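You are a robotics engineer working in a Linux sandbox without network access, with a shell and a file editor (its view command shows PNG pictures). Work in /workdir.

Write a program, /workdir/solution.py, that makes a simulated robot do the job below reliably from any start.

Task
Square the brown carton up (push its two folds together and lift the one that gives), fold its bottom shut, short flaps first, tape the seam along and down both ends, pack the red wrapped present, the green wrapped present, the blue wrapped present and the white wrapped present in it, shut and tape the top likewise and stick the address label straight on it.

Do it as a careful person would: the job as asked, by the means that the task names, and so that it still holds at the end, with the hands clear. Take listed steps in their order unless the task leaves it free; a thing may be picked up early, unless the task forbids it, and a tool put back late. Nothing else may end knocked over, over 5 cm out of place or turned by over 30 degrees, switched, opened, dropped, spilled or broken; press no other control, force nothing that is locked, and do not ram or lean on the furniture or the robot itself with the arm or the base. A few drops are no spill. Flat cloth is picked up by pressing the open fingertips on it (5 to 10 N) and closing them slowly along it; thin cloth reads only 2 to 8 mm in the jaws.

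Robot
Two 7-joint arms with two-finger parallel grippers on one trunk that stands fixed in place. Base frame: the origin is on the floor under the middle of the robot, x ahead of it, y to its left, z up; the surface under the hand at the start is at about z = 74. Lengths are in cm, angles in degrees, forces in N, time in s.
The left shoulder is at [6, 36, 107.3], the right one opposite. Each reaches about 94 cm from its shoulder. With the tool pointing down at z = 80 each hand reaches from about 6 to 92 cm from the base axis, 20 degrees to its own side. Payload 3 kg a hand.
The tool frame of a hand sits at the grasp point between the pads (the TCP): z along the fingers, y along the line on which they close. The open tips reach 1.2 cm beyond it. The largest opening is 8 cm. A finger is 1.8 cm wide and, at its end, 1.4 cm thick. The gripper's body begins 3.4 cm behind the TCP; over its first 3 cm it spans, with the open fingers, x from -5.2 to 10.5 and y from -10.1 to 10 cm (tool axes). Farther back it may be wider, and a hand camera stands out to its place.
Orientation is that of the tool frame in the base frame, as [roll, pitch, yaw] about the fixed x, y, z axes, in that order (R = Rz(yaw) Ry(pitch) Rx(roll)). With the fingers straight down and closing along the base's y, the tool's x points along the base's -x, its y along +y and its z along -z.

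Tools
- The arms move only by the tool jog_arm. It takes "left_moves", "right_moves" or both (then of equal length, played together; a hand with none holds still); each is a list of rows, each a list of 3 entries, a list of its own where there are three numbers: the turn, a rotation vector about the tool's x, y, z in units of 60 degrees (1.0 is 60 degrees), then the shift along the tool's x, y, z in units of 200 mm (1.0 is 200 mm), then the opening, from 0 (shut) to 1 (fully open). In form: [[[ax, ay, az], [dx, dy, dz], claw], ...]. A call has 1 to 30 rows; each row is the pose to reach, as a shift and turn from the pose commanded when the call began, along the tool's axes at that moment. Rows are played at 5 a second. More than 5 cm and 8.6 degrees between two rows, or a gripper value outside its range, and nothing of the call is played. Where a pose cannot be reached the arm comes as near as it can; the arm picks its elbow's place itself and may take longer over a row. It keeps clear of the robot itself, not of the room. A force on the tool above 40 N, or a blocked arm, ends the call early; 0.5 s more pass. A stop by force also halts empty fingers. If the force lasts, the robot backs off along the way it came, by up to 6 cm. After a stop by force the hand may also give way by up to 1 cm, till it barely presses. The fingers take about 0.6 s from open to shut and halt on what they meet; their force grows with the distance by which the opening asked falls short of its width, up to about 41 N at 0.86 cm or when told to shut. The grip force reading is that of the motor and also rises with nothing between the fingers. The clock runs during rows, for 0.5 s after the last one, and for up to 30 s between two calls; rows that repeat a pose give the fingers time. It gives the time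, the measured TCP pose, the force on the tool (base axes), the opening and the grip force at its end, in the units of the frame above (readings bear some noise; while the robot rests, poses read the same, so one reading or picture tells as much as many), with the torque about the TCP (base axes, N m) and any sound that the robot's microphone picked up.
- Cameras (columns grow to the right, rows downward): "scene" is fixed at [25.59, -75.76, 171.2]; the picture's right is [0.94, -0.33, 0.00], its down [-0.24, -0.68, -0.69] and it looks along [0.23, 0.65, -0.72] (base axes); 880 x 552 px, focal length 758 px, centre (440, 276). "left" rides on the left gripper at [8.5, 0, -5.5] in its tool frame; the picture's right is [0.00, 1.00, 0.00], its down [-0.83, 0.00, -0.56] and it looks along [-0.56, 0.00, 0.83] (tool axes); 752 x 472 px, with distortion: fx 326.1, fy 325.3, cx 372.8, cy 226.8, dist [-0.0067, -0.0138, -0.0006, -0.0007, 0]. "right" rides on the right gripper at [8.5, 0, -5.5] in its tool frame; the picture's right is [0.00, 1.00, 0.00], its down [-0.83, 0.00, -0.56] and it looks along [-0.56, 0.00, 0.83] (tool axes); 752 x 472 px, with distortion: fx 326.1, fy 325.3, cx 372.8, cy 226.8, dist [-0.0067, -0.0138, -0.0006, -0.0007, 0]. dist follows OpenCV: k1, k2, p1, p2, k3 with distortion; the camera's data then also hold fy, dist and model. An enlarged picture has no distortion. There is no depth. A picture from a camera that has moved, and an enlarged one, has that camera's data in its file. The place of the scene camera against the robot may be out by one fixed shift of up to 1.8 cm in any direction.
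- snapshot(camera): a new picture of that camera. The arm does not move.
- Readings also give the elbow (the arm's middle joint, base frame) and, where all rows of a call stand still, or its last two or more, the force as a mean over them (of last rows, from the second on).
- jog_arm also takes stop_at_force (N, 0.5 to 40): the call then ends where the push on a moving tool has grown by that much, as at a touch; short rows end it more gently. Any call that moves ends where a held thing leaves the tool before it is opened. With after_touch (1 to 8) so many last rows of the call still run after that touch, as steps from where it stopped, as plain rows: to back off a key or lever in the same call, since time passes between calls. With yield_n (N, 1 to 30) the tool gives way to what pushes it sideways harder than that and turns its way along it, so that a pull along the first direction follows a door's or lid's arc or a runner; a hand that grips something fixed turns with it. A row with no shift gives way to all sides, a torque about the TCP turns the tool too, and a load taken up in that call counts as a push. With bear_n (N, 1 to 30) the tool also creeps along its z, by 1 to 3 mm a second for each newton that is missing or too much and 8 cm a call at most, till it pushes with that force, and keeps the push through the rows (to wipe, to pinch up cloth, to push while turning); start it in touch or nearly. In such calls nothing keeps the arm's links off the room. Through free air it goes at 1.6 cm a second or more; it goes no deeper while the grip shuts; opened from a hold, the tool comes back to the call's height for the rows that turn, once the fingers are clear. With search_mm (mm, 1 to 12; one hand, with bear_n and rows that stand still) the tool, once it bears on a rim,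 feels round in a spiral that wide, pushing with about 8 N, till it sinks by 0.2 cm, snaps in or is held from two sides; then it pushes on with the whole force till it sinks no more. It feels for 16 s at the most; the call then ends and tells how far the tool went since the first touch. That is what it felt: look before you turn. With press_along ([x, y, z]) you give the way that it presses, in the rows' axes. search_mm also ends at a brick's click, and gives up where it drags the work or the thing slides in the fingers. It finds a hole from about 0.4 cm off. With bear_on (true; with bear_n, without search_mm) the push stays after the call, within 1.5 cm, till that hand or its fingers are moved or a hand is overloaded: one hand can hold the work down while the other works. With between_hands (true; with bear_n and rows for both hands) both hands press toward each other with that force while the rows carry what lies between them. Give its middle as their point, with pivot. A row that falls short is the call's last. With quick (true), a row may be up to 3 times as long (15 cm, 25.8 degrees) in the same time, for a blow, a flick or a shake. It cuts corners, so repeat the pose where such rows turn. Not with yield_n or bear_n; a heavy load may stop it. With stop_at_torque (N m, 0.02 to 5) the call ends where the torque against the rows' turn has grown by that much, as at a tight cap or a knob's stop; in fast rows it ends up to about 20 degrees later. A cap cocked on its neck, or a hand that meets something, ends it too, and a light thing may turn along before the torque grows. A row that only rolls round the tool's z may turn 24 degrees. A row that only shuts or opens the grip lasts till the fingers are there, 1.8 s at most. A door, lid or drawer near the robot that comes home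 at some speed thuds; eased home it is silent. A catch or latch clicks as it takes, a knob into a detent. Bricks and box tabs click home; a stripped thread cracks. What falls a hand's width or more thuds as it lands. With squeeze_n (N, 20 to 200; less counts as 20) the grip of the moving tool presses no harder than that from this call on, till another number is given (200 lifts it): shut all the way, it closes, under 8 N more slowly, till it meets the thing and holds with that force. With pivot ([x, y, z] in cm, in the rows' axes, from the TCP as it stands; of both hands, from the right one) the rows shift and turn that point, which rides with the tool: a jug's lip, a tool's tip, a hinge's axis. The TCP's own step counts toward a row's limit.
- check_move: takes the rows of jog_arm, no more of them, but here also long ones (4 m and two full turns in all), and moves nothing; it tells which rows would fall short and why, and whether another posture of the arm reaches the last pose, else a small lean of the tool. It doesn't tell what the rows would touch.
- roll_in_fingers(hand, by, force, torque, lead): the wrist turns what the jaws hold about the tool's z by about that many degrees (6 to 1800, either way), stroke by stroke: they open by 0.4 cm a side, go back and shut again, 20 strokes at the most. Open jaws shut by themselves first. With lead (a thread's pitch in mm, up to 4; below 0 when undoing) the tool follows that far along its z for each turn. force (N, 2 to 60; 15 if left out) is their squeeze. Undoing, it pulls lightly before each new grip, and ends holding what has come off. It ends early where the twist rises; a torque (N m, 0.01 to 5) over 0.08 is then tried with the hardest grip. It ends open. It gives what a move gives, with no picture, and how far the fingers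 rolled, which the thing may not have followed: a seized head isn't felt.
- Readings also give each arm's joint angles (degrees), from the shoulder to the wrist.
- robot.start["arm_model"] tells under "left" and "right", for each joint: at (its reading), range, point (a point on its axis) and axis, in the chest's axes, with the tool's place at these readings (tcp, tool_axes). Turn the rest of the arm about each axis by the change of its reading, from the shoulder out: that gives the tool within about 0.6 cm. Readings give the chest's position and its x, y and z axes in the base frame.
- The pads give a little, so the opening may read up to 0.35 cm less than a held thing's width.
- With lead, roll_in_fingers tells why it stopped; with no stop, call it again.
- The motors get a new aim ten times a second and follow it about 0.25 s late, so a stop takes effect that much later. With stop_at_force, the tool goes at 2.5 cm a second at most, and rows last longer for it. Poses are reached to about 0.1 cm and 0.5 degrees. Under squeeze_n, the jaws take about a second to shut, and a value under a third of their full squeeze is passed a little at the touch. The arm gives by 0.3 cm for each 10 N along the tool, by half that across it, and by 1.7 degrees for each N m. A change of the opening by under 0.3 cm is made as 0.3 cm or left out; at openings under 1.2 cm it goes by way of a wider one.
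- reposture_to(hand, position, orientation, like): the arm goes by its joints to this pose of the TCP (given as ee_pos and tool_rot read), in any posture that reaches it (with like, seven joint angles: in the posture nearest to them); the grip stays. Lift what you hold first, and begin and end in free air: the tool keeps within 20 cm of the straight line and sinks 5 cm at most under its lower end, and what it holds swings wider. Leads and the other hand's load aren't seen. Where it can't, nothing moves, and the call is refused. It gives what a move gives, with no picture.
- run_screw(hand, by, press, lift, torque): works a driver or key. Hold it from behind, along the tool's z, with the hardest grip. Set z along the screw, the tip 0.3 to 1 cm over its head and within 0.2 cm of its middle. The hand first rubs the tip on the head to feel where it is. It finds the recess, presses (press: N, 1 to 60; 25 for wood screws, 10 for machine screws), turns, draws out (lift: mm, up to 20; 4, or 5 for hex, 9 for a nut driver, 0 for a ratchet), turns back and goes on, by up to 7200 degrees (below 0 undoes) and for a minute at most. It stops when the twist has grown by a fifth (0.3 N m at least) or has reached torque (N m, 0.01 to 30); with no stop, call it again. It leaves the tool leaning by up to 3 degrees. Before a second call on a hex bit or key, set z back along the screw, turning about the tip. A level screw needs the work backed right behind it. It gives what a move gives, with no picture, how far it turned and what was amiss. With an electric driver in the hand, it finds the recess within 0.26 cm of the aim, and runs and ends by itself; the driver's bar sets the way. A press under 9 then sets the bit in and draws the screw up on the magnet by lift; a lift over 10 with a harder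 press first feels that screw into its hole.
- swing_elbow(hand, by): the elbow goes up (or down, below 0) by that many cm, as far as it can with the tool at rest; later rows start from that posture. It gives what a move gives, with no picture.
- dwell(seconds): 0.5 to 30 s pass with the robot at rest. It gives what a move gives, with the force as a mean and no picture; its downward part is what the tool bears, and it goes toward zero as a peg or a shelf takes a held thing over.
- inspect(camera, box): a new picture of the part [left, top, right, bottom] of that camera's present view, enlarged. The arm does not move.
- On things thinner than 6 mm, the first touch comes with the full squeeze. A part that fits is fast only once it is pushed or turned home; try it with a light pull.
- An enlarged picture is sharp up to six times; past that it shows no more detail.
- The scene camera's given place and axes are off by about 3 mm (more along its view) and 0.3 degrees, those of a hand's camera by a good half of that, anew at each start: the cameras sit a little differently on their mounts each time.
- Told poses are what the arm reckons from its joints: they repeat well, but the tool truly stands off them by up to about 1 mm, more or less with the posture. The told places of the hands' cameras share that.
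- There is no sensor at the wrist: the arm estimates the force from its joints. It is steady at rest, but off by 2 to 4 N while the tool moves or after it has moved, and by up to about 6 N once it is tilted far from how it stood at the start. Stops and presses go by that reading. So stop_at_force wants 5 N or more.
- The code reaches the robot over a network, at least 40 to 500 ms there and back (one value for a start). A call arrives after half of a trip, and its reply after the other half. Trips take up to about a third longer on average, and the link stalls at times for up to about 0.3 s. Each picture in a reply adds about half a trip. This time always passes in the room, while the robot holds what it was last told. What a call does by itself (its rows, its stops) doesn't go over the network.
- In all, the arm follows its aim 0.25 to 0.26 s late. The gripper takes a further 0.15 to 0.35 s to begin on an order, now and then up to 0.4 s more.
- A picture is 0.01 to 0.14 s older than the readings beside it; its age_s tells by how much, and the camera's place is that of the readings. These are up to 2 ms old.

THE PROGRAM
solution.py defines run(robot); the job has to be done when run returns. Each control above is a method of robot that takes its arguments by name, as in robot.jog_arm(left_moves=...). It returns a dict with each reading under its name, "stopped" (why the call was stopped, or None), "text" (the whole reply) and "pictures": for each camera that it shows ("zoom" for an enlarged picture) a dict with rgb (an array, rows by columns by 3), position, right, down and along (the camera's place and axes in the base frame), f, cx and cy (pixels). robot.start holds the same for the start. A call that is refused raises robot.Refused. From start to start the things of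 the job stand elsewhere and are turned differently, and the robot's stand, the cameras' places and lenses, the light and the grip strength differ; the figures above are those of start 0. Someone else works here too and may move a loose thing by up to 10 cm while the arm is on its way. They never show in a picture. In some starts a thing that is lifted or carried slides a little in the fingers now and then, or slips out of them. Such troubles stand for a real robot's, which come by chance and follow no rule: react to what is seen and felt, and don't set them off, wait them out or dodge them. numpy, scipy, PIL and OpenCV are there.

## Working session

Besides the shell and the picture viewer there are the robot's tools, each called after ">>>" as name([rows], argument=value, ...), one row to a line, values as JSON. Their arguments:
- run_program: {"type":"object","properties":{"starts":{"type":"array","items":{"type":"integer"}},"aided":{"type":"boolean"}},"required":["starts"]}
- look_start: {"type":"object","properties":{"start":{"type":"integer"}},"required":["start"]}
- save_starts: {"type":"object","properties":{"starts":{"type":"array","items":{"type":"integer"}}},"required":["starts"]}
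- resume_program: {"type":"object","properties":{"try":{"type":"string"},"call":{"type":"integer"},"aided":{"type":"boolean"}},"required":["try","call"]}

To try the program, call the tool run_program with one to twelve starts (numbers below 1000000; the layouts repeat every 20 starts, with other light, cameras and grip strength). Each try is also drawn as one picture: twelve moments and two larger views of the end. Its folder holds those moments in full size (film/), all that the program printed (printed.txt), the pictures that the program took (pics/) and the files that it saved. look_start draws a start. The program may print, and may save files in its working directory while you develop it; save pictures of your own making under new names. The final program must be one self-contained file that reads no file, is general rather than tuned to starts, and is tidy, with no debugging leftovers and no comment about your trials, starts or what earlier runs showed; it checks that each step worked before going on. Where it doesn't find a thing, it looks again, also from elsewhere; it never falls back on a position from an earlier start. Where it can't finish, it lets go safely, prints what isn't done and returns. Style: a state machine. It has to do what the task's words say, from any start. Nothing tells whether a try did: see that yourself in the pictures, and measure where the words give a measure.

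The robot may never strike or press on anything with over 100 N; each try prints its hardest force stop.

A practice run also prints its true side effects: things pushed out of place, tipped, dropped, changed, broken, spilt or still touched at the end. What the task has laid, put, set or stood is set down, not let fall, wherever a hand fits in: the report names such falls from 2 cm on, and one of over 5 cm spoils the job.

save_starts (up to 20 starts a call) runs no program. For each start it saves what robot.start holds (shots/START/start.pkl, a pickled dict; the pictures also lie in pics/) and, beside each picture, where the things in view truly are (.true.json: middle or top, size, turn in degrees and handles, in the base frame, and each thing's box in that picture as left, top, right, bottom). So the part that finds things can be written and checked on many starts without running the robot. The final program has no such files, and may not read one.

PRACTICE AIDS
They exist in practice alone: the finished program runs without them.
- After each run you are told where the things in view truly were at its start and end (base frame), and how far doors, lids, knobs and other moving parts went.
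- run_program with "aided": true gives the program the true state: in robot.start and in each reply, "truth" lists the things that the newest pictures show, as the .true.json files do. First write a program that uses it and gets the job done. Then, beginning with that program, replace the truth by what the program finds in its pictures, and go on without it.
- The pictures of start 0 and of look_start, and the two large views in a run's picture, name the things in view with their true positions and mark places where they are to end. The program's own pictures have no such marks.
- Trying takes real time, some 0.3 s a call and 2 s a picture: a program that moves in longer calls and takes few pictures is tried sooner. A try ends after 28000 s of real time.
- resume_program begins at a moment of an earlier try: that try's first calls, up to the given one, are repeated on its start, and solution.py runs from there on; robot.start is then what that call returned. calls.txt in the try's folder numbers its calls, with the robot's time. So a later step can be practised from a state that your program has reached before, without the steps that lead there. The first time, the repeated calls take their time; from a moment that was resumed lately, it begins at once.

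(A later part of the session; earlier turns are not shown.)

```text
truly, at the end (base frame, cm): brown carton middle [40.8, -3.4, 79.2], turned 28.0 degrees; address label middle [42.6, -6.9, 84.5], turned -62.0 degrees; brown carton front top flap middle [42.6, -6.8, 84.3], turned to 90.3 degrees (shut 90.0, open 0.0); brown carton back top flap middle [46.7, -13.3, 84.3], turned to 90.2 degrees (shut 90.0, open 0.0); brown carton right top flap middle [51.2, -6.8, 83.9], turned to 90.0 degrees (shut 90.0, open 0.0); brown carton left top flap middle [38.0, -13.3, 83.9], turned to 90.0 degrees (shut 90.0, open 0.0); brown carton right wall middle [54.5, -4.9, 79.2], turned to 87.4 degrees (shut 90.0, open 0.0); brown carton left wall middle [34.7, -15.3, 79.2], turned to 87.4 degrees (shut 90.0, open 0.0); brown carton back wall middle [48.5, -16.7, 79.2], turned to 92.6 degrees (shut 90.0, open 0.0); present board middle [44.1, 24.0, 74.4], turned 140.0 degrees
truly, parts that move: brown carton back top flap turns from 90 (shut) to 0 (open) degrees: 0 at the start, -124.1 to 90.3 on the way, 90.2 at the end; brown carton back wall turns from 90 (shut) to 0 (open) degrees: 178 at the start, 45 to 178 on the way, 92.6 at the end; brown carton front top flap turns from 90 (shut) to 0 (open) degrees: 0 at the start, -126.9 to 90.3 on the way, 90.3 at the end; brown carton left top flap turns from 90 (shut) to 0 (open) degrees: 0 at the start, -0.9 to 118.6 on the way, 90 at the end; brown carton left wall turns from 90 (shut) to 0 (open) degrees: 2 at the start, 2 to 135 on the way, 87.4 at the end; brown carton back bottom flap turns from 90 (shut) to 0 (open) degrees: 0 at the start, -14 to 90.3 on the way, 90 at the end; brown carton front bottom flap turns from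 90 (shut) to 0 (open) degrees: 0 at the start, -4.2 to 90.3 on the way, 90 at the end; brown carton left bottom flap turns from 90 (shut) to 0 (open) degrees: 0 at the start, 0 to 121.1 on the way, 89.7 at the end
All done.

start 276: the program ran to its end; ended at 876 s after 428 calls; force stops 0; side effects: none; picture: runs/080_start276/film.png
truly, at the start (base frame, cm): brown carton middle [54.8, -0.2, 74.2], turned -108.0 degrees; wrapped present middle [52.2, 27.2, 76.5], turned -132.0 degrees; brown carton inside top [50.6, 1.1, 81.8], turned -108.0 degrees; wrapped present middle [45.0, 20.1, 76.7], turned -139.0 degrees; wrapped present middle [46.3, 33.1, 76.2], turned -137.0 degrees; wrapped present middle [39.1, 26.1, 76.4], turned -130.0 degrees; address label middle [65.6, 25.5, 81.5], turned -95.0 degrees; present board middle [45.6, 26.6, 74.4], turned -135.0 degrees; label feeder middle [68.2, 25.2, 77.7], turned -95.0 degrees; brown carton back top flap middle [58.8, -17.2, 75.1], turned to 0.0 degrees (shut 90.0, open 0.0); brown carton right top flap middle [57.3, -20.4, 74.4], turned to -0.0 degrees (shut 90.0, open 0.0); brown carton front top flap middle [63.3, -2.9, 74.2], turned to 0.0 degrees (shut 90.0, open 0.0); brown carton left top flap middle [64.0, 0.5, 74.8], turned to 0.0 degrees (shut 90.0, open 0.0); brown carton back wall middle [50.3, -14.5, 75.1], turned to 178.0 degrees (shut 90.0, open 0.0); carton leaflet middle [86.9, -0.6, 87.3], turned -88.0 degrees; brown carton right wall middle [49.2, -17.9, 74.4], turned to 2.0 degrees (shut 90.0, open 0.0)
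truly, at the end (base frame, cm): brown carton middle [47.6, -11.0, 79.2], turned 22.0 degrees; address label middle [49.4, -14.8, 84.5], turned -68.0 degrees; brown carton front top flap middle [49.0, -14.5, 84.3], turned to 90.3 degrees (shut 90.0, open 0.0); brown carton left top flap middle [43.9, -20.6, 83.9], turned to 90.0 degrees (shut 90.0, open 0.0); brown carton right top flap middle [57.7, -15.4, 83.9], turned to 90.0 degrees (shut 90.0, open 0.0); brown carton back top flap middle [52.5, -21.4, 84.3], turned to 90.1 degrees (shut 90.0, open 0.0); brown carton left wall middle [40.4, -22.1, 79.2], turned to 87.4 degrees (shut 90.0, open 0.0); present board middle [45.6, 26.6, 74.4], turned -135.0 degrees; brown carton right wall middle [61.2, -13.8, 79.2], turned to 87.4 degrees (shut 90.0, open 0.0); brown carton back wall middle [53.9, -25.0, 79.2], turned to 92.6 degrees (shut 90.0, open 0.0)
truly, parts that move: brown carton back top flap turns from 90 (shut) to 0 (open) degrees: 0 at the start, -125.1 to 90.3 on the way, 90.1 at the end; brown carton right top flap turns from 90 (shut) to 0 (open) degrees: -0 at the start, -0 to 118.8 on the way, 90 at the end; brown carton front top flap turns from 90 (shut) to 0 (open) degrees: 0 at the start, -125.9 to 90.3 on the way, 90.3 at the end; brown carton left top flap turns from 90 (shut) to 0 (open) degrees: 0 at the start, -0.3 to 120.3 on the way, 90 at the end; brown carton back wall turns from 90 (shut) to 0 (open) degrees: 178 at the start, 45.1 to 178 on the way, 92.6 at the end; brown carton right wall turns from 90 (shut) to 0 (open) degrees: 2 at the start, 2 to 134.9 on the way, 87.4 at the end; brown carton left bottom flap turns from 90 (shut) to 0 (open) degrees: 0 at the start, 0 to 116.5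 on the way, 89.7 at the end; brown carton left wall turns from 90 (shut) to 0 (open) degrees: 2 at the start, 2 to 134.9 on the way, 87.4 at the end
All done.

start 266: the program ran to its end; ended at 841 s after 430 calls; force stops 0; side effects: none; picture: runs/080_start266/film.png
truly, at the start (base frame, cm): brown carton middle [47.6, -9.4, 74.2], turned -63.0 degrees; wrapped present middle [37.7, 16.5, 76.5], turned 97.0 degrees; brown carton inside top [43.7, -11.4, 81.8], turned -63.0 degrees; wrapped present middle [36.9, 26.4, 76.7], turned 90.0 degrees; wrapped present middle [46.1, 17.1, 76.2], turned 92.0 degrees; wrapped present middle [45.3, 27.0, 76.4], turned 99.0 degrees; address label middle [65.1, 25.3, 81.5], turned -78.0 degrees; brown carton left wall middle [46.0, -6.3, 74.8], turned to 2.0 degrees (shut 90.0, open 0.0); brown carton front top flap middle [55.5, -5.3, 74.2], turned to 0.0 degrees (shut 90.0, open 0.0); brown carton left top flap middle [53.6, -2.3, 74.8], turned to 0.0 degrees (shut 90.0, open 0.0); brown carton back wall middle [54.6, -22.7, 75.1], turned to 178.0 degrees (shut 90.0, open 0.0); brown carton back top flap middle [62.4, -18.6, 75.1], turned to 0.0 degrees (shut 90.0, open 0.0); brown carton left bottom flap middle [38.5, -10.2, 74.8], turned to 0.0 degrees (shut 90.0, open 0.0); brown carton front bottom flap middle [39.8, -13.5, 74.2], turned to 0.0 degrees (shut 90.0, open 0.0); brown carton right wall middle [56.2, -25.8, 74.4], turned to 2.0 degrees (shut 90.0, open 0.0); brown carton back bottom flap middle [46.7, -26.8, 75.1], turned to 0.0 degrees (shut 90.0, open 0.0)
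truly, at the end (base frame, cm): brown carton middle [49.2, -13.9, 79.2], turned 17.0 degrees; address label middle [50.4, -18.2, 84.5], turned -73.0 degrees; brown carton front top flap middle [50.3, -17.5, 84.3], turned to 90.2 degrees (shut 90.0, open 0.0); brown carton left top flap middle [44.6, -23.1, 83.9], turned to 89.8 degrees (shut 90.0, open 0.0); brown carton right top flap middle [58.8, -19.1, 83.9], turned to 89.9 degrees (shut 90.0, open 0.0); brown carton back top flap middle [53.2, -24.7, 84.3], turned to 90.2 degrees (shut 90.0, open 0.0); present board middle [41.5, 21.8, 74.4], turned 94.0 degrees; brown carton left wall middle [41.0, -24.4, 79.2], turned to 87.4 degrees (shut 90.0, open 0.0); brown carton right wall middle [62.4, -17.9, 79.2], turned to 87.4 degrees (shut 90.0, open 0.0)
truly, parts that move: brown carton left wall turns from 90 (shut) to 0 (open) degrees: 2 at the start, 2 to 134.2 on the way, 87.4 at the end; brown carton front top flap turns from 90 (shut) to 0 (open) degrees: 0 at the start, -126 to 90.3 on the way, 90.2 at the end; brown carton left top flap turns from 90 (shut) to 0 (open) degrees: 0 at the start, -0.2 to 119.5 on the way, 89.8 at the end; brown carton back wall turns from 90 (shut) to 0 (open) degrees: 178 at the start, 45.8 to 178 on the way, 92.6 at the end; brown carton back top flap turns from 90 (shut) to 0 (open) degrees: 0 at the start, -125 to 90.3 on the way, 90.2 at the end; brown carton left bottom flap turns from 90 (shut) to 0 (open) degrees: 0 at the start, 0 to 118.4 on the way, 89.7 at the end; brown carton front bottom flap turns from 90 (shut) to 0 (open) degrees: 0 at the start, -2.7 to 90.3 on the way, 90 at the end; brown carton right wall turns from 90 (shut) to 0 (open) degrees: 2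 at the start, 2 to 134.2 on the way, 87.4 at the end
fold_long_flaps: the carton is not seen as expected
All done.

start 268: the program ran to its end; ended at 921 s after 459 calls; force stops 1, the hardest at 40 N; side effects: none; picture: runs/080_start268/film.png
truly, at the start (base frame, cm): brown carton middle [51.9, -9.2, 74.2], turned -114.0 degrees; wrapped present middle [37.4, 21.9, 76.5], turned 6.0 degrees; brown carton inside top [47.9, -7.4, 81.8], turned -114.0 degrees; wrapped present middle [47.4, 22.4, 76.7], turned -1.0 degrees; wrapped present middle [37.8, 13.5, 76.2], turned 1.0 degrees; wrapped present middle [47.8, 14.0, 76.4], turned 8.0 degrees; address label middle [65.8, 24.2, 81.5], turned -72.0 degrees; label feeder middle [68.3, 25.0, 77.7], turned -72.0 degrees; brown carton back top flap middle [53.9, -26.5, 75.1], turned to 0.0 degrees (shut 90.0, open 0.0); brown carton back wall middle [45.8, -22.9, 75.1], turned to 178.0 degrees (shut 90.0, open 0.0); brown carton front top flap middle [60.0, -12.9, 74.2], turned to 0.0 degrees (shut 90.0, open 0.0); present board middle [42.6, 18.0, 74.4], turned 3.0 degrees; brown carton left top flap middle [61.1, -9.5, 74.8], turned to 0.0 degrees (shut 90.0, open 0.0); carton leaflet middle [82.5, -14.8, 87.3], turned -77.0 degrees; brown carton left wall middle [53.4, -6.0, 74.8], turned to 2.0 degrees (shut 90.0, open 0.0); red tape gun middle [47.6, -45.4, 76.9], turned 9.0 degrees
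truly, at the end (base frame, cm): brown carton middle [49.6, -14.4, 79.2], turned 13.0 degrees; address label middle [50.4, -18.3, 84.5], turned -76.0 degrees; brown carton front top flap middle [50.4, -18.1, 84.3], turned to 90.3 degrees (shut 90.0, open 0.0); brown carton left top flap middle [44.4, -23.3, 83.9], turned to 90.0 degrees (shut 90.0, open 0.0); brown carton right top flap middle [58.8, -20.3, 83.9], turned to 90.0 degrees (shut 90.0, open 0.0); brown carton back top flap middle [52.8, -25.5, 84.3], turned to 90.1 degrees (shut 90.0, open 0.0); brown carton left wall middle [40.8, -24.4, 79.2], turned to 87.4 degrees (shut 90.0, open 0.0); present board middle [42.6, 18.0, 74.4], turned 3.0 degrees; brown carton right wall middle [62.5, -19.2, 79.2], turned to 87.4 degrees (shut 90.0, open 0.0)
truly, parts that move: brown carton back top flap turns from 90 (shut) to 0 (open) degrees: 0 at the start, -124.8 to 90.3 on the way, 90.1 at the end; brown carton back wall turns from 90 (shut) to 0 (open) degrees: 178 at the start, 45.9 to 178 on the way, 92.6 at the end; brown carton front top flap turns from 90 (shut) to 0 (open) degrees: 0 at the start, -125.4 to 90.3 on the way, 90.3 at the end; brown carton left top flap turns from 90 (shut) to 0 (open) degrees: 0 at the start, -0.8 to 120 on the way, 90 at the end; brown carton left wall turns from 90 (shut) to 0 (open) degrees: 2 at the start, 2 to 134.1 on the way, 87.4 at the end; brown carton back bottom flap turns from 90 (shut) to 0 (open) degrees: 0 at the start, -15.7 to 90.3 on the way, 90 at the end; brown carton right bottom flap turns from 90 (shut) to 0 (open) degrees: -0 at the start, -0 to 120.6 on the way, 89.7 at the end; brown carton front bottom flap turns from 90 (shut) to 0 (open) degrees: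 0 at the start, -4.3 to 90.3 on the way, 90 at the end
square: stopped in row 14 (right hand): the force on the tool passed its limit at 40 N (the readings are from after the stop)
square: the carton did not open
All done.

start 271: the program ran to its end; ended at 812 s after 427 calls; force stops 0; side effects: none; picture: runs/080_start271/film.png
truly, at the start (base frame, cm): brown carton middle [57.1, -8.1, 74.2], turned -91.0 degrees; wrapped present middle [46.5, 19.7, 76.5], turned 93.0 degrees; brown carton inside top [52.7, -8.0, 81.8], turned -91.0 degrees; wrapped present middle [46.6, 29.7, 76.7], turned 86.0 degrees; wrapped present middle [54.9, 19.7, 76.2], turned 88.0 degrees; wrapped present middle [55.0, 29.7, 76.4], turned 95.0 degrees; address label middle [66.6, 20.1, 81.5], turned -93.0 degrees; brown carton back top flap middle [65.8, -23.2, 75.1], turned to 0.0 degrees (shut 90.0, open 0.0); brown carton right top flap middle [65.3, -26.7, 74.4], turned to -0.0 degrees (shut 90.0, open 0.0); brown carton back wall middle [56.9, -23.1, 75.1], turned to 178.0 degrees (shut 90.0, open 0.0); brown carton right wall middle [56.8, -26.6, 74.4], turned to 2.0 degrees (shut 90.0, open 0.0); label feeder middle [69.2, 20.0, 77.7], turned -93.0 degrees; present board middle [50.7, 24.7, 74.4], turned 90.0 degrees; carton leaflet middle [85.1, -11.2, 87.3], turned -83.0 degrees; red tape gun middle [55.4, -42.8, 76.9], turned 5.0 degrees; brown carton back bottom flap middle [48.0, -22.9, 75.1], turned to 0.0 degrees (shut 90.0, open 0.0)
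truly, at the end (base frame, cm): brown carton middle [47.9, -10.9, 79.2], turned 17.0 degrees; address label middle [49.1, -14.7, 84.5], turned -73.0 degrees; brown carton front top flap middle [49.0, -14.6, 84.3], turned to 90.2 degrees (shut 90.0, open 0.0); brown carton left top flap middle [43.3, -20.2, 83.9], turned to 89.9 degrees (shut 90.0, open 0.0); brown carton back top flap middle [51.9, -21.8, 84.3], turned to 90.2 degrees (shut 90.0, open 0.0); brown carton right top flap middle [57.5, -16.2, 83.9], turned to 89.9 degrees (shut 90.0, open 0.0); brown carton left wall middle [39.7, -21.4, 79.2], turned to 87.4 degrees (shut 90.0, open 0.0); present board middle [50.7, 24.7, 74.4], turned 90.0 degrees; brown carton right wall middle [61.2, -15.0, 79.2], turned to 87.4 degrees (shut 90.0, open 0.0); brown carton back wall middle [53.0, -25.4, 79.2], turned to 92.6 degrees (shut 90.0, open 0.0)
truly, parts that move: brown carton back top flap turns from 90 (shut) to 0 (open) degrees: 0 at the start, -125.6 to 90.3 on the way, 90.2 at the end; brown carton right top flap turns from 90 (shut) to 0 (open) degrees: -0 at the start, -0 to 117.7 on the way, 89.9 at the end; brown carton back wall turns from 90 (shut) to 0 (open) degrees: 178 at the start, 45 to 178 on the way, 92.6 at the end; brown carton right wall turns from 90 (shut) to 0 (open) degrees: 2 at the start, 2 to 135 on the way, 87.4 at the end; brown carton back bottom flap turns from 90 (shut) to 0 (open) degrees: 0 at the start, -13.5 to 90.3 on the way, 90 at the end; brown carton right bottom flap turns from 90 (shut) to 0 (open) degrees: -0 at the start, -0 to 116.9 on the way, 89.7 at the end; brown carton front bottom flap turns from 90 (shut) to 0 (open) degrees: 0 at the start, -3.4 to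 90.3 on the way, 90 at the end; brown carton left wall turns from 90 (shut) to 0 (open) degrees: 2 at the start, 2 to 135 on the way, 87.4 at the end
open_long_flaps: the long flaps did not stay open
All done.

start 275: the program ran to its end; ended at 849 s after 380 calls; force stops 0; side effects: none; picture: runs/080_start275/film.png
truly, at the start (base frame, cm): brown carton middle [51.2, -1.4, 74.2], turned -86.0 degrees; wrapped present middle [43.0, 30.4, 76.5], turned -36.0 degrees; brown carton inside top [46.7, -1.7, 81.8], turned -86.0 degrees; wrapped present middle [50.8, 24.1, 76.7], turned -43.0 degrees; wrapped present middle [37.8, 23.9, 76.2], turned -41.0 degrees; wrapped present middle [45.5, 17.6, 76.4], turned -34.0 degrees; address label middle [66.8, 27.5, 81.5], turned -84.0 degrees; brown carton back wall middle [52.2, -16.3, 75.1], turned to 178.0 degrees (shut 90.0, open 0.0); brown carton back top flap middle [61.0, -15.7, 75.1], turned to 0.0 degrees (shut 90.0, open 0.0); brown carton right top flap middle [60.9, -19.3, 74.4], turned to -0.0 degrees (shut 90.0, open 0.0); brown carton back bottom flap middle [43.3, -16.9, 75.1], turned to 0.0 degrees (shut 90.0, open 0.0); brown carton right bottom flap middle [43.9, -20.4, 74.4], turned to -0.0 degrees (shut 90.0, open 0.0); label feeder middle [69.4, 27.8, 77.7], turned -84.0 degrees; brown carton front top flap middle [60.0, -0.8, 74.2], turned to 0.0 degrees (shut 90.0, open 0.0); red tape gun middle [50.7, -34.9, 76.9], turned 6.0 degrees; brown carton left wall middle [50.9, 2.1, 74.8], turned to 2.0 degrees (shut 90.0, open 0.0)
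truly, at the end (base frame, cm): brown carton middle [45.1, -5.3, 79.2], turned 28.0 degrees; address label middle [46.9, -8.8, 84.5], turned -62.0 degrees; brown carton front top flap middle [46.9, -8.7, 84.3], turned to 90.3 degrees (shut 90.0, open 0.0); brown carton left top flap middle [42.4, -15.3, 83.9], turned to 90.0 degrees (shut 90.0, open 0.0); brown carton back top flap middle [51.0, -15.2, 84.3], turned to 90.2 degrees (shut 90.0, open 0.0); brown carton right top flap middle [55.5, -8.7, 83.9], turned to 90.0 degrees (shut 90.0, open 0.0); brown carton left wall middle [39.1, -17.2, 79.2], turned to 87.4 degrees (shut 90.0, open 0.0); brown carton right wall middle [58.9, -6.8, 79.2], turned to 87.4 degrees (shut 90.0, open 0.0); brown carton back wall middle [52.8, -18.6, 79.2], turned to 92.6 degrees (shut 90.0, open 0.0); present board middle [44.3, 24.0, 74.4], turned -39.0 degrees
truly, parts that move: brown carton back wall turns from 90 (shut) to 0 (open) degrees: 178 at the start, 45 to 178 on the way, 92.6 at the end; brown carton back top flap turns from 90 (shut) to 0 (open) degrees: 0 at the start, -124.3 to 90.3 on the way, 90.2 at the end; brown carton right top flap turns from 90 (shut) to 0 (open) degrees: -0 at the start, -0 to 117.5 on the way, 90 at the end; brown carton back bottom flap turns from 90 (shut) to 0 (open) degrees: 0 at the start, -14.8 to 90.3 on the way, 90 at the end; brown carton right bottom flap turns from 90 (shut) to 0 (open) degrees: -0 at the start, -0 to 120.1 on the way, 89.7 at the end; brown carton front top flap turns from 90 (shut) to 0 (open) degrees: 0 at the start, -125.5 to 90.3 on the way, 90.3 at the end; brown carton left wall turns from 90 (shut) to 0 (open) degrees: 2 at the start, 2 to 135 on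 the way, 87.4 at the end; brown carton left top flap turns from 90 (shut) to 0 (open) degrees: 0 at the start, -0.4 to 118.7 on the way, 90 at the end
All done.

start 269: the program ran to its end; ended at 1116 s after 529 calls; force stops 0; side effects: none; picture: runs/080_start269/film.png
truly, at the start (base frame, cm): brown carton middle [63.3, -9.0, 74.2], turned -108.0 degrees; wrapped present middle [48.6, 24.2, 76.5], turned -6.0 degrees; brown carton inside top [59.0, -7.6, 81.8], turned -108.0 degrees; wrapped present middle [58.5, 22.7, 76.7], turned -13.0 degrees; wrapped present middle [47.3, 15.8, 76.2], turned -11.0 degrees; wrapped present middle [57.2, 14.4, 76.4], turned -4.0 degrees; address label middle [77.8, 20.1, 81.5], turned -79.0 degrees; present board middle [52.9, 19.3, 74.4], turned -9.0 degrees; brown carton back wall middle [58.5, -23.3, 75.1], turned to 178.0 degrees (shut 90.0, open 0.0); brown carton left wall middle [64.4, -5.7, 74.8], turned to 2.0 degrees (shut 90.0, open 0.0); brown carton back bottom flap middle [50.1, -20.5, 75.1], turned to 0.0 degrees (shut 90.0, open 0.0); brown carton back top flap middle [67.0, -26.1, 75.1], turned to 0.0 degrees (shut 90.0, open 0.0); brown carton front bottom flap middle [54.8, -6.2, 74.2], turned to 0.0 degrees (shut 90.0, open 0.0); brown carton left bottom flap middle [56.3, -3.0, 74.8], turned to 0.0 degrees (shut 90.0, open 0.0); brown carton front top flap middle [71.7, -11.8, 74.2], turned to 0.0 degrees (shut 90.0, open 0.0); brown carton left top flap middle [72.4, -8.4, 74.8], turned to 0.0 degrees (shut 90.0, open 0.0)
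truly, at the end (base frame, cm): brown carton middle [52.8, -14.8, 79.2], turned 12.0 degrees; address label middle [53.8, -18.9, 84.5], turned -78.0 degrees; brown carton front top flap middle [53.6, -18.6, 84.3], turned to 90.3 degrees (shut 90.0, open 0.0); brown carton left top flap middle [47.4, -23.6, 83.9], turned to 90.0 degrees (shut 90.0, open 0.0); brown carton back top flap middle [55.8, -26.0, 84.3], turned to 90.1 degrees (shut 90.0, open 0.0); brown carton right top flap middle [61.9, -21.0, 83.9], turned to 90.0 degrees (shut 90.0, open 0.0); brown carton left wall middle [43.7, -24.5, 79.2], turned to 87.4 degrees (shut 90.0, open 0.0); present board middle [52.9, 19.3, 74.4], turned -9.0 degrees
truly, parts that move: brown carton back wall turns from 90 (shut) to 0 (open) degrees: 178 at the start, 45 to 178 on the way, 92.6 at the end; brown carton left wall turns from 90 (shut) to 0 (open) degrees: 2 at the start, 2 to 135 on the way, 87.4 at the end; brown carton back bottom flap turns from 90 (shut) to 0 (open) degrees: 0 at the start, -17.1 to 90.3 on the way, 90 at the end; brown carton back top flap turns from 90 (shut) to 0 (open) degrees: 0 at the start, -125.7 to 90.3 on the way, 90.1 at the end; brown carton front bottom flap turns from 90 (shut) to 0 (open) degrees: 0 at the start, -2.7 to 90.3 on the way, 90 at the end; brown carton left bottom flap turns from 90 (shut) to 0 (open) degrees: 0 at the start, 0 to 121.8 on the way, 89.7 at the end; brown carton front top flap turns from 90 (shut) to 0 (open) degrees: 0 at the start, -126.8 to 90.3 on the way, 90.3 at the end; brown carton left top flap turns from 90 (shut) to 0 (open) degrees: 0 at the start, -0.7 to 118.9 on the way, 90 at the end
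tape: stopped in row 12 (right hand): the held thing left the tool
fetch_gun: the tape gun had to be moved
fetch_gun: the tape gun had to be moved
All done.

start 272: the program ran to its end; ended at 973 s after 507 calls; force stops 0; side effects: none; picture: runs/080_start272/film.png
truly, at the start (base frame, cm): brown carton middle [59.6, -0.8, 74.2], turned -111.0 degrees; wrapped present middle [58.5, 28.6, 76.5], turned -162.0 degrees; brown carton inside top [55.4, 0.8, 81.8], turned -111.0 degrees; wrapped present middle [48.9, 26.0, 76.7], turned -169.0 degrees; wrapped present middle [56.3, 36.7, 76.2], turned -167.0 degrees; wrapped present middle [46.7, 34.1, 76.4], turned -160.0 degrees; address label middle [70.4, 19.5, 81.5], turned -90.0 degrees; brown carton back wall middle [54.3, -14.8, 75.1], turned to 178.0 degrees (shut 90.0, open 0.0); brown carton back top flap middle [62.6, -17.9, 75.1], turned to 0.0 degrees (shut 90.0, open 0.0); brown carton right wall middle [53.0, -18.1, 74.4], turned to 2.0 degrees (shut 90.0, open 0.0); brown carton back bottom flap middle [46.0, -11.6, 75.1], turned to 0.0 degrees (shut 90.0, open 0.0); brown carton left wall middle [60.8, 2.5, 74.8], turned to 2.0 degrees (shut 90.0, open 0.0); brown carton right top flap middle [61.0, -21.1, 74.4], turned to -0.0 degrees (shut 90.0, open 0.0); brown carton front top flap middle [67.9, -3.9, 74.2], turned to 0.0 degrees (shut 90.0, open 0.0); brown carton right bottom flap middle [45.1, -15.1, 74.4], turned to -0.0 degrees (shut 90.0, open 0.0); brown carton front bottom flap middle [51.3, 2.4, 74.2], turned to 0.0 degrees (shut 90.0, open 0.0)
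truly, at the end (base frame, cm): brown carton middle [54.9, 9.2, 79.2], turned 2.0 degrees; address label middle [55.1, 5.1, 84.5], turned -87.0 degrees; brown carton left top flap middle [48.1, 1.4, 83.9], turned to 89.9 degrees (shut 90.0, open 0.0); brown carton back top flap middle [56.0, -2.3, 84.3], turned to 90.1 degrees (shut 90.0, open 0.0); brown carton front top flap middle [55.0, 5.4, 84.3], turned to 90.3 degrees (shut 90.0, open 0.0); brown carton left wall middle [44.3, 1.1, 79.2], turned to 87.4 degrees (shut 90.0, open 0.0); brown carton right top flap middle [62.9, 1.7, 83.9], turned to 90.0 degrees (shut 90.0, open 0.0); brown carton back wall middle [56.1, -6.1, 79.2], turned to 92.6 degrees (shut 90.0, open 0.0); present board middle [52.6, 31.4, 74.4], turned -165.0 degrees; brown carton right wall middle [66.7, 2.0, 79.2], turned to 87.4 degrees (shut 90.0, open 0.0)
truly, parts that move: brown carton back wall turns from 90 (shut) to 0 (open) degrees: 178 at the start, 45 to 178 on the way, 92.6 at the end; brown carton back top flap turns from 90 (shut) to 0 (open) degrees: 0 at the start, -125.4 to 90.3 on the way, 90.1 at the end; brown carton right wall turns from 90 (shut) to 0 (open) degrees: 2 at the start, 2 to 135 on the way, 87.4 at the end; brown carton back bottom flap turns from 90 (shut) to 0 (open) degrees: 0 at the start, -17.7 to 90.3 on the way, 90 at the end; brown carton left wall turns from 90 (shut) to 0 (open) degrees: 2 at the start, 2 to 135 on the way, 87.4 at the end; brown carton right top flap turns from 90 (shut) to 0 (open) degrees: -0 at the start, -0 to 118.9 on the way, 90 at the end; brown carton front top flap turns from 90 (shut) to 0 (open) degrees: 0 at the start, -125.8 to 90.3 on the way, 90.3 at the end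; brown carton right bottom flap turns from 90 (shut) to 0 (open) degrees: -0 at the start, -0 to 123.3 on the way, 89.7 at the end
tape: stopped in row 17 (right hand): the held thing left the tool
take_gun: stopped in row 7 (right hand): the held thing left the tool
All done.

start 297: the program ran to its end; ended at 845 s after 395 calls; force stops 1, the hardest at 40 N; side effects: none; picture: runs/080_start297/film.png
truly, at the start (base frame, cm): brown carton middle [45.2, -5.3, 74.2], turned -79.0 degrees; wrapped present middle [30.7, 26.1, 76.5], turned 63.0 degrees; brown carton inside top [40.8, -6.2, 81.8], turned -79.0 degrees; wrapped present middle [35.6, 34.7, 76.7], turned 56.0 degrees; wrapped present middle [38.0, 21.9, 76.2], turned 58.0 degrees; wrapped present middle [42.9, 30.6, 76.4], turned 65.0 degrees; address label middle [59.5, 28.8, 81.5], turned -80.0 degrees; label feeder middle [62.1, 29.3, 77.7], turned -80.0 degrees; present board middle [36.8, 28.3, 74.4], turned 60.0 degrees; brown carton back top flap middle [56.8, -18.4, 75.1], turned to 0.0 degrees (shut 90.0, open 0.0); carton leaflet middle [78.7, -2.1, 87.3], turned -73.0 degrees; brown carton right top flap middle [57.1, -21.9, 74.4], turned to -0.0 degrees (shut 90.0, open 0.0); brown carton back wall middle [48.1, -20.1, 75.1], turned to 178.0 degrees (shut 90.0, open 0.0); brown carton front top flap middle [53.9, -3.6, 74.2], turned to 0.0 degrees (shut 90.0, open 0.0); brown carton right wall middle [48.7, -23.5, 74.4], turned to 2.0 degrees (shut 90.0, open 0.0); brown carton left top flap middle [52.9, -0.3, 74.8], turned to 0.0 degrees (shut 90.0, open 0.0)
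truly, at the end (base frame, cm): brown carton middle [46.4, -7.4, 79.2], turned 19.0 degrees; address label middle [47.7, -11.2, 84.5], turned -69.0 degrees; brown carton front top flap middle [47.7, -11.0, 84.3], turned to 90.0 degrees (shut 90.0, open 0.0); brown carton left top flap middle [42.2, -16.8, 83.9], turned to 89.7 degrees (shut 90.0, open 0.0); brown carton back top flap middle [50.8, -18.1, 84.3], turned to 89.8 degrees (shut 90.0, open 0.0); brown carton right top flap middle [56.2, -12.2, 83.9], turned to 89.7 degrees (shut 90.0, open 0.0); brown carton left wall middle [38.7, -18.2, 79.2], turned to 87.9 degrees (shut 90.0, open 0.0); brown carton right wall middle [59.8, -10.8, 79.2], turned to 87.9 degrees (shut 90.0, open 0.0); present board middle [36.8, 28.3, 74.4], turned 60.0 degrees; brown carton back wall middle [52.0, -21.7, 79.2], turned to 92.1 degrees (shut 90.0, open 0.0); label feeder middle [62.1, 29.3, 77.7], turned -80.0 degrees
truly, parts that move: brown carton back top flap turns from 90 (shut) to 0 (open) degrees: 0 at the start, -124.8 to 90.3 on the way, 89.8 at the end; brown carton right top flap turns from 90 (shut) to 0 (open) degrees: -0 at the start, -0 to 118.3 on the way, 89.7 at the end; brown carton back wall turns from 90 (shut) to 0 (open) degrees: 178 at the start, 45.4 to 178 on the way, 92.1 at the end; brown carton front top flap turns from 90 (shut) to 0 (open) degrees: 0 at the start, -126.8 to 90.3 on the way, 90 at the end; brown carton right wall turns from 90 (shut) to 0 (open) degrees: 2 at the start, 2 to 134.6 on the way, 87.9 at the end; brown carton left top flap turns from 90 (shut) to 0 (open) degrees: 0 at the start, -0.3 to 118.3 on the way, 89.7 at the end; brown carton back bottom flap turns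 from 90 (shut) to 0 (open) degrees: 0 at the start, -19.4 to 90.3 on the way, 90 at the end; brown carton right bottom flap turns from 90 (shut) to 0 (open) degrees: -0 at the start, -0 to 117.4 on the way, 89.7 at the end
tape: stopped in row 19 (right hand): the force on the tool passed its limit at 40 N (the readings are from after the stop)
All done.
```

```bash
cd /workdir; cp dev/main.py dev/main_080.py; cat tools/tr.sh; tools/tr.sh runs/080_start297 1 8 4 | cut -c1-330; echo; tools/tr.sh runs/080_start268 1 6 6 | cut -c1-330
```

```text
#!/bin/bash
# log lines before the n-th TROUBLE of a run: tr.sh run [n] [lines before]
N=$(grep "^TROUBLE" $1/brief.txt | sed -n "${2:-1}p" | cut -d' ' -f2)
grep "^#" $1/log.txt | grep -B${3:-5} -A${4:-0} -m1 "^$N " | sed 's/the force on the tool passed its limit at//; s/(the readings are from after the stop).*//; s/the force on the tool changed by as much as was asked.*/touch/; s/out of reach, approached as far as the arm can//' | cut -c1-240
#330 t712  run_tape:1713 tape:1688 roller[-13.46,-0.1,-1.87]FK[-1,3,-4]M[0.48,0.45,-0.02] | r[21.7,-23.8,93.2] F[-2,3,-4] o2.2 g41 q[-4,7,-12,165,48,100,-61] heard:rip
#331 t716  roll_on_wall:1653 run_tape:1715 roller[-11.9,0.04,-4.37]FK[-12,0,-1]M[0.01,1.44,-0.08] | r[22.2,-23.5,89.3] F[-11,-4,-1] o2.23 g41 q[-4,17,-9,161,51,96,-72] heard:rip, rip
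#332 t717  roll_on_wall:1655 run_tape:1715 roller[-12.38,-0.04,-5.75]FK[1,1,-2]M[0.18,0.5,0.24] | r[22.6,-23.5,89.2] F[0,1,-2] o2.23 g41 q[-4,18,-10,161,51,96,-67]
#333 t719  run_tape:1717 tape:1688 roller[-12.2,-0.02,-5.61]FK[0,0,-3]M[0.08,0.54,-0.04] | r[27.0,-21.9,94.0] F[0,0,-3] o2.23 g41 q[-2,11,-10,158,55,103,-39]
#334 t720  run_tape:1717 tape:1688 roller[-12.2,-0.12,-5.65]FK[-1,1,-3]M[0.22,0.37,-0.19] | r[28.1,-21.7,94.7] F[-1,1,-3] o2.2 g41 q[-2,11,-9,157,57,104,-33]
#335 t722  run_tape:1717 tape:1688 roller[-12.32,-0.14,-5.75]FK[0,-2,-6]M[0.34,0.43,-0.06] | r[29.1,-21.3,95.2] F[0,-2,-6] o2.2 g41 q[-1,10,-9,156,58,105,-28] heard:snap
#336 t725  run_tape:1720 tape:1688 roller[-14.92,-11.97,-3.88]FK[-1,1,-3]M[0.31,0.35,-0.02] | r[38.6,-30.6,99.2] F[-1,1,-3] o2.2 g41 q[-8,16,-16,138,54,118,8]
#337 t729  carry_gun:1683 put_gun_back:1727 roller[-0.55,-31.77,-5.7]FK[2,4,-5]M[0.18,0.64,0.34] | r[42.4,-46.2,87.8] F[1,4,-5] o2.2 g41 q[-12,25,-17,122,28,94,-52]
#338 t734  put_gun_back:1728 tape:1693 | l[52.2,-8.8,96.0] F[-1,0,0] o4.97 g0 q[9,20,35,122,4,19,-35] roller[-0.67,-29.72,-7.18]FK[1,2,-2]M[-0.07,0.44,0.02] | r[39.3,-43.3,78.1] F[0,2,-2] o2.2 g41 q[8,13,-17,158,13,21,-34] stopped in row 19
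#339 t735  let_go:2054 roller[-0.67,-29.74,-7.27]FK[0,2,3]M[-0.03,0.02,0.11] | r[39.3,-43.3,78.1] F[0,2,3] o3.7 g0 q[8,13,-17,158,12,21,-33]
#340 t738  let_go:2054 roller[0.23,-30.32,-1.35]FK[2,1,1]M[0.11,0.29,-0.11] | r[40.4,-43.5,84.0] F[1,1,1] o3.7 g0 q[10,1,-22,158,1,32,-25]
#341 t741  let_go:2054 roller[0.24,-30.36,10.57]FK[1,3,0]M[-0.17,0.22,-0.06] | r[40.4,-43.6,95.9] F[0,3,0] o3.7 g0 q[7,-20,-20,155,-8,55,-19]
#342 t744  overview:1302 see_fallen_gun:1562 | l[54.1,11.8,113.4] F[1,0,0] o7.58 g0 q[3,11,22,94,6,96,13] | r[49.2,-28.9,114.6] F[-1,3,0] o7.3 g0 q[14,-13,-5,120,1,87,7]

#36 t56  square:1401 | l[54.2,7.4,90.0] F[-3,-1,0] o3.97 g0 q[12,17,18,125,-8,39,-47] | r[59.1,-33.1,90.0] F[0,1,0] o3.95 g0 q[-7,12,10,131,-4,37,-91]
#37 snapshot left follow_flat:1371 square:1402
#38 snapshot right follow_flat:1371 square:1402
#39 t58  square:1405 | l[53.9,7.7,78.0] F[-1,-2,0] o3.97 g0 q[16,32,13,124,-16,26,-40] | r[59.7,-32.6,78.0] F[0,2,1] o3.95 g0 q[-5,29,7,128,-10,23,-87]
#40 t60  square:1406 | l[54.0,7.7,75.4] F[-2,-2,1] o3.97 g0 q[17,36,12,123,-17,23,-40] | r[59.7,-32.7,75.4] F[-1,2,0] o3.95 g0 q[-4,33,6,127,-11,21,-87]
#41 t62  square:1408 | l[54.2,6.6,75.3] F[-5,15,5] o3.99 g1 q[18,36,12,121,-17,25,-39] | r[59.6,-31.7,75.4] F[4,-15,0] o3.97 g0 q[-3,33,6,127,-11,21,-85]
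#42 t66  square:1409 | l[54.3,5.7,82.0] F[-2,3,1] o3.97 g0 q[16,28,15,122,-14,33,-40] stopped in row 14 (right hand):  40 N 
#43 t69  let_go:2054 | l[54.3,5.5,88.1] F[-1,-1,0] o3.97 g0 q[15,21,18,122,-11,39,-43]
#44 t72  let_go:2054 | l[54.3,5.7,103.4] F[-3,-1,-2] o3.97 g0 q[12,7,20,116,-3,58,-48]
#45 t75  let_go:2054 | r[59.6,-31.7,81.3] F[0,0,1] o3.95 g0 q[-4,25,8,129,-9,27,-86]
#46 t79  let_go:2054 | r[59.6,-31.8,103.3] F[0,2,-1] o3.95 g0 q[-7,1,12,124,-1,56,-92]
#47 t81  views_across:1308 stand_up:1423 | l[51.3,-0.6,114.1] F[-3,-1,0] o7.96 g0 q[17,4,23,104,-1,73,-25] | r[51.4,-24.2,114.0] F[-1,0,0] o8.0 g0 q[-4,-17,17,126,5,70,-55]
#48 snapshot left views_across:1310 stand_up:1423
```

```bash
cd /workdir; grep -n -E "roll_on_wall|run_tape" runs/080_start279/log.txt | head -60 | cut -c1-250 | sed -n 1,32p
```

```text
146:#121 t231  carry_gun:1683 run_tape:1699 roller[14.18,-11.87,-6.04]FK[3,1,-5]M[0.31,0.13,0.55] | r[70.6,-17.2,104.1] F[2,2,-5] o2.2 g28 q[-16,51,19,76,70,106,56]
147:#122 t233  run_tape:1700 tape:1688 roller[13.25,0.04,-6.01]FK[5,0,-4]M[-0.01,0.21,0.8] | r[65.5,-6.4,104.2] F[5,2,-4] o2.2 g28 q[-11,43,23,90,75,96,51]
148:#123 t238  roll_on_wall:1653 run_tape:1702 roller[10.28,-0.13,-0.0]FK[9,1,-6]M[0.22,-0.76,0.36] | r[64.8,-6.8,109.6] F[8,4,-6] o2.42 g28 q[-12,36,24,94,78,96,61] heard:rip, rip
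149:#124 t239  roll_on_wall:1655 run_tape:1702 roller[12.4,-0.05,-0.42]FK[6,0,-4]M[0.11,-0.07,0.64] | r[64.7,-6.8,109.7] F[6,2,-4] o2.2 g28 q[-11,36,23,93,78,98,54]
150:#125 t241  roll_onto_lid:1664 run_tape:1703 roller[12.28,0.03,2.67]FK[4,1,-6]M[0.26,0.24,0.34] | r[64.7,-6.8,112.8] F[3,2,-6] o2.2 g28 q[-12,34,24,93,79,98,57]
151:#126 t243  roll_onto_lid:1666 run_tape:1703 roller[9.98,0.01,2.66]FK[5,0,-6]M[0.46,0.32,0.64] | r[62.5,-7.6,112.8] F[5,2,-6] o2.2 g28 q[-13,30,24,99,79,99,55]
152:#127 t245  roll_onto_lid:1669 run_tape:1703 roller[9.96,0.01,1.34]FK[6,0,-4]M[0.22,0.28,0.81] | r[62.6,-7.6,111.5] F[6,2,-4] o2.2 g28 q[-13,31,23,99,79,99,54] stopped in row 8 (right hand): the force on the tool changed by as much as was asked; t
153:#128 t246  run_tape:1704 tape:1688 | l[44.0,-15.0,93.3] F[-1,-2,10] o4.9 g0 q[25,27,34,108,-38,52,103]
154:#129 t247  roll_on_lid:1676 run_tape:1705 roller[9.95,0.02,1.31]FK[5,-2,5]M[0.15,0.53,0.75] | r[62.5,-7.6,111.5] F[5,0,5] o2.2 g28 q[-13,31,23,99,79,99,54]
155:#130 t248  roll_on_lid:1676 run_tape:1705 roller[8.09,0.11,1.29]FK[6,1,6]M[0.39,0.36,0.58] | r[60.6,-8.3,111.5] F[5,3,6] o2.2 g27 q[-14,28,23,103,79,100,52] heard:rip
156:#131 t250  roll_on_lid:1676 run_tape:1705 roller[4.1,0.13,1.31]FK[8,1,6]M[0.44,0.3,0.87] | r[56.9,-9.7,111.5] F[7,4,6] o2.2 g28 q[-16,22,23,112,79,102,49] heard:rip
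157:#132 t253  run_tape:1707 tape:1688 | l[41.9,-9.1,96.2] F[0,0,0] o4.9 g0 q[19,14,36,122,-32,48,98]
158:#133 t256  run_tape:1708 tape:1688 | l[50.3,0.7,103.3] F[-1,2,0] o4.9 g0 q[23,-2,14,134,28,30,-54]
159:#134 t258  roll_on_lid:1676 run_tape:1709 roller[1.07,0.15,1.32]FK[6,1,4]M[0.22,0.21,0.64] | r[52.6,-11.4,111.7] F[5,3,4] o2.2 g28 q[-18,15,23,121,79,104,41] heard:rip
160:#135 t260  roll_on_lid:1676 run_tape:1709 roller[-1.8,0.11,1.33]FK[7,1,8]M[0.28,-0.07,0.67] | r[48.3,-13.0,111.8] F[6,4,8] o2.2 g28 q[-20,9,22,129,78,108,33] heard:rip
161:#136 t263  roll_on_lid:1676 run_tape:1709 roller[-5.86,0.04,1.26]FK[5,0,2]M[0.3,-0.04,0.64] | r[41.5,-15.8,111.4] F[5,1,2] o2.2 g28 q[-22,-1,20,140,75,113,18] heard:rip
162:#137 t266  roll_on_lid:1676 run_tape:1709 roller[-8.78,-0.01,1.26]FK[5,0,4]M[0.21,-0.4,0.66] | r[36.4,-17.7,110.8] F[5,2,4] o2.2 g28 q[-24,-8,18,148,71,116,7] heard:rip
163:#138 t268  run_tape:1710 tape:1688 | l[53.2,-6.8,94.4] F[-3,0,2] o4.9 g0 q[26,18,16,123,21,18,-47]
164:#139 t270  run_tape:1711 tape:1688 | l[53.2,-6.8,93.4] F[-3,1,15] o4.9 g0 q[26,19,17,123,21,17,-48]
165:#140 t276  run_tape:1713 tape:1688 roller[-13.36,-0.12,-2.05]FK[9,0,-3]M[0.1,0.72,0.53] | r[23.4,-22.8,100.5] F[8,4,-3] o2.69 g28 q[-25,-9,10,166,51,110,-49] heard:rip
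166:#141 t280  roll_on_wall:1653 run_tape:1715 roller[-10.92,-0.05,-2.97]FK[2,0,-3]M[-0.15,0.65,0.66] | r[24.1,-22.5,96.5] F[2,1,-3] o2.66 g28 q[-23,0,10,163,50,103,-64]
167:#142 t282  roll_on_wall:1655 run_tape:1715 roller[-12.47,-0.06,-5.86]FK[5,1,-4]M[0.04,0.53,0.66] | r[24.1,-22.5,96.5] F[4,3,-4] o2.66 g28 q[-23,1,10,163,51,103,-54] heard:snap
168:#143 t287  roll_on_wall:1653 run_tape:1715 roller[-10.74,0.09,-2.18]FK[-2,0,-2]M[0.19,1.16,0.66] | r[23.9,-22.5,96.5] F[-2,-1,-2] o2.66 g28 q[-22,0,9,164,50,102,-66] heard:rip
169:#144 t289  roll_on_wall:1655 run_tape:1715 roller[-12.41,-0.07,-5.7]FK[6,1,-4]M[0.15,0.41,0.74] | r[24.1,-22.5,96.6] F[5,3,-4] o2.62 g28 q[-22,1,9,163,51,103,-54]
170:#145 t291  run_tape:1717 tape:1688 roller[-12.25,0.0,-5.73]FK[4,1,-6]M[0.22,0.35,0.52] | r[28.5,-20.8,101.2] F[4,3,-6] o2.48 g29 q[-20,-2,10,158,57,110,-27]
171:#146 t295  run_tape:1720 tape:1688 roller[-15.01,-11.93,-3.97]FK[4,1,-5]M[0.19,0.46,0.66] | r[40.4,-29.0,106.5] F[4,2,-5] o2.2 g28 q[-25,7,4,137,57,120,20] heard:snap
207:#173 t349  carry_gun:1683 run_tape:1699 roller[14.13,-12.01,-5.94]FK[3,0,-5]M[0.15,0.27,0.55] | r[70.8,-16.7,104.2] F[3,1,-5] o2.2 g28 q[-14,52,18,73,71,108,57]
208:#174 t351  run_tape:1700 tape:1688 roller[13.22,0.0,-5.97]FK[5,1,-5]M[0.22,0.21,0.64] | r[65.6,-6.0,104.2] F[4,3,-5] o2.2 g28 q[-8,44,20,89,76,98,51]
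209:#175 t356  roll_on_wall:1653 run_tape:1702 roller[10.24,-0.01,0.09]FK[9,-1,-6]M[0.22,-0.56,0.49] | r[64.7,-6.4,109.7] F[9,2,-6] o2.42 g28 q[-9,36,21,93,79,98,61] heard:rip, rip
210:#176 t357  roll_on_wall:1655 run_tape:1702 roller[12.32,-0.06,-0.49]FK[4,0,-5]M[0.19,0.28,0.42] | r[64.7,-6.4,109.7] F[4,1,-5] o2.2 g28 q[-9,37,21,92,78,99,55]
211:#177 t359  roll_onto_lid:1664 run_tape:1703 roller[12.44,-0.04,2.61]FK[4,0,-6]M[0.21,0.32,0.52] | r[64.8,-6.3,112.8] F[4,2,-6] o2.2 g28 q[-10,35,22,91,79,99,58]
212:#178 t360  roll_onto_lid:1666 run_tape:1703 roller[10.02,-0.06,2.65]FK[5,-1,-4]M[0.17,0.23,0.6] | r[62.6,-7.3,112.8] F[5,1,-4] o2.2 g28 q[-11,31,22,97,79,100,55]
```

```bash
cd /workdir; grep -A14 -m1 '>hold_flaps_shut' runs/080_start279/log.txt | cut -c1-260; for r in runs/080_*; do echo -n "${r:14} "; grep -m1 -B1 'roll_on_wall:1653 run_tape:1715' $r/log.txt | head -1 | sed -E 's/.*\| (r\[[^]]*\]).* (o[0-9.]+) .*(q\[[^]]*\]).*/\1 \2 \3/' | tr '\n' ' '; grep -m1 -A3 '>hold_flaps_shut' $r/log.txt | grep -E "turn_right|hold_flaps_shut:" | head -2| sed -E 's/.*(q\[[^]]*\]).*/\1/' | tr '\n' ' '; echo; done
```

```text
== >hold_flaps_shut #107 t198 
#108 t202  hold_flaps_shut:1523 | l[44.4,-7.4,112.0] F[-1,3,2] o7.98 g0 q[5,1,45,111,-7,63,28] | r[51.3,-27.1,115.8] F[3,0,0] o8.01 g0 q[2,-18,8,125,3,73,-78]
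#109 t204  hold_flaps_shut:1523 | l[44.2,-15.1,102.6] F[2,2,2] o7.98 g0 q[22,20,39,104,-32,61,96] | r[59.4,-30.5,111.3] F[2,0,-2] o8.01 g0 q[2,-3,4,116,0,67,-106]
#110 t205 rep hold_flaps_shut:1525 | r[59.4,-30.5,111.3] F[2,2,0] o8.01 g0 q[15,-4,-9,116,0,67,-106]
#111 t206  hold_flaps_shut:1526 | l[44.1,-15.0,99.0] F[0,1,0] o7.98 g0 q[23,23,37,106,-34,57,99]
#112 t209  hold_flaps_shut:1527 | l[44.2,-15.2,93.3] F[1,1,11] o4.79 g0 q[26,28,34,107,-39,53,103]
#113 snapshot right hold_flaps_shut:1528
==  #113 carton [50.0,-12.4,21.3] z91 sh2 L[88,90] S[90,90] m0.91 | err [0.0,0.3,0.0] -0.7 th88 [90,90,90,90]
== >take_gun #113 t209 
#114 t215  take_gun:1546 | r[51.9,-48.2,92.9] F[2,0,0] o8.01 g0 q[-2,1,-12,141,0,38,-1]
#115 snapshot right take_gun:1547
#116 t217  grip_gun:1536 take_gun:1554 | r[53.6,-48.5,82.3] F[2,1,1] o5.98 g0 q[-4,20,-10,133,6,36,-6]
#117 t220  grip_gun:1537 take_gun:1554 | r[53.0,-48.4,77.4] F[2,0,0] o5.98 g0 q[-5,26,-9,133,8,29,-8]
#118 t221  grip_gun:1539 take_gun:1554 | r[52.9,-48.4,76.9] F[2,0,0] o5.98 g0 q[-5,27,-8,133,8,28,-8]
#119 t222  grip_gun:1540 take_gun:1554 | r[52.9,-48.4,76.9] F[2,1,1] o2.2 g28 q[-5,27,-9,133,8,28,-8]
261 r[24.0,-23.2,100.6] o2.21 q[-6,-8,-10,164,49,108,-48] q[25,-17,-13,124,-4,73,-72] q[25,-3,-19,115,-1,67,-105] 
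266 r[24.0,-24.3,100.6] o2.2 q[-15,-7,-2,164,47,110,-49] q[10,-12,-1,121,0,71,-81] 
268 r[25.5,-24.4,100.6] o2.2 q[-15,-8,-5,164,51,108,-48] q[25,-13,-19,121,-4,72,-80] q[24,-1,-24,113,0,68,-106] 
269 r[26.5,-26.7,100.6] o2.2 q[-20,-4,-1,160,46,111,-49] q[19,-8,-16,116,-2,71,-88] q[18,2,-18,110,0,68,-109] 
271 r[23.9,-22.5,100.5] o2.2 q[-14,-8,0,165,51,108,-48] q[25,-16,-12,123,-4,73,-72] q[25,-2,-18,114,0,68,-105] 
272 r[25.6,-22.3,100.5] o2.2 q[-9,-6,-4,163,52,108,-48] q[25,-12,-14,120,-3,72,-78] q[24,0,-18,112,0,68,-105] 
275 r[28.1,-14.9,100.6] o2.2 q[-16,-6,16,163,71,103,-45] q[23,-2,-11,111,0,70,-83] q[21,5,-12,107,1,69,-98] 
276 r[26.0,-24.0,100.5] o2.2 q[-10,-5,-6,161,49,109,-48] q[26,-12,-17,120,-4,72,-79] q[25,0,-21,112,0,68,-108] 
277 r[24.7,-22.0,100.6] o2.21 q[-12,-8,-1,165,53,108,-47] q[29,-7,-21,117,-2,69,-93] q[28,-1,-22,114,0,68,-104] 
278 r[22.9,-11.9,100.7] o2.21 q[-4,-11,14,168,74,103,-45] q[31,-6,-10,116,-1,70,-79] q[29,0,-13,112,0,68,-95] 
279 r[23.4,-22.8,100.5] o2.69 q[-25,-9,10,166,51,110,-49] q[2,-18,8,125,3,73,-78] q[2,-3,4,116,0,67,-106] 
297 r[24.4,-21.7,100.6] o2.2 q[-12,-8,-1,165,53,108,-48] q[30,-9,-20,119,-3,70,-88] q[29,-1,-22,114,0,68,-105] 
```

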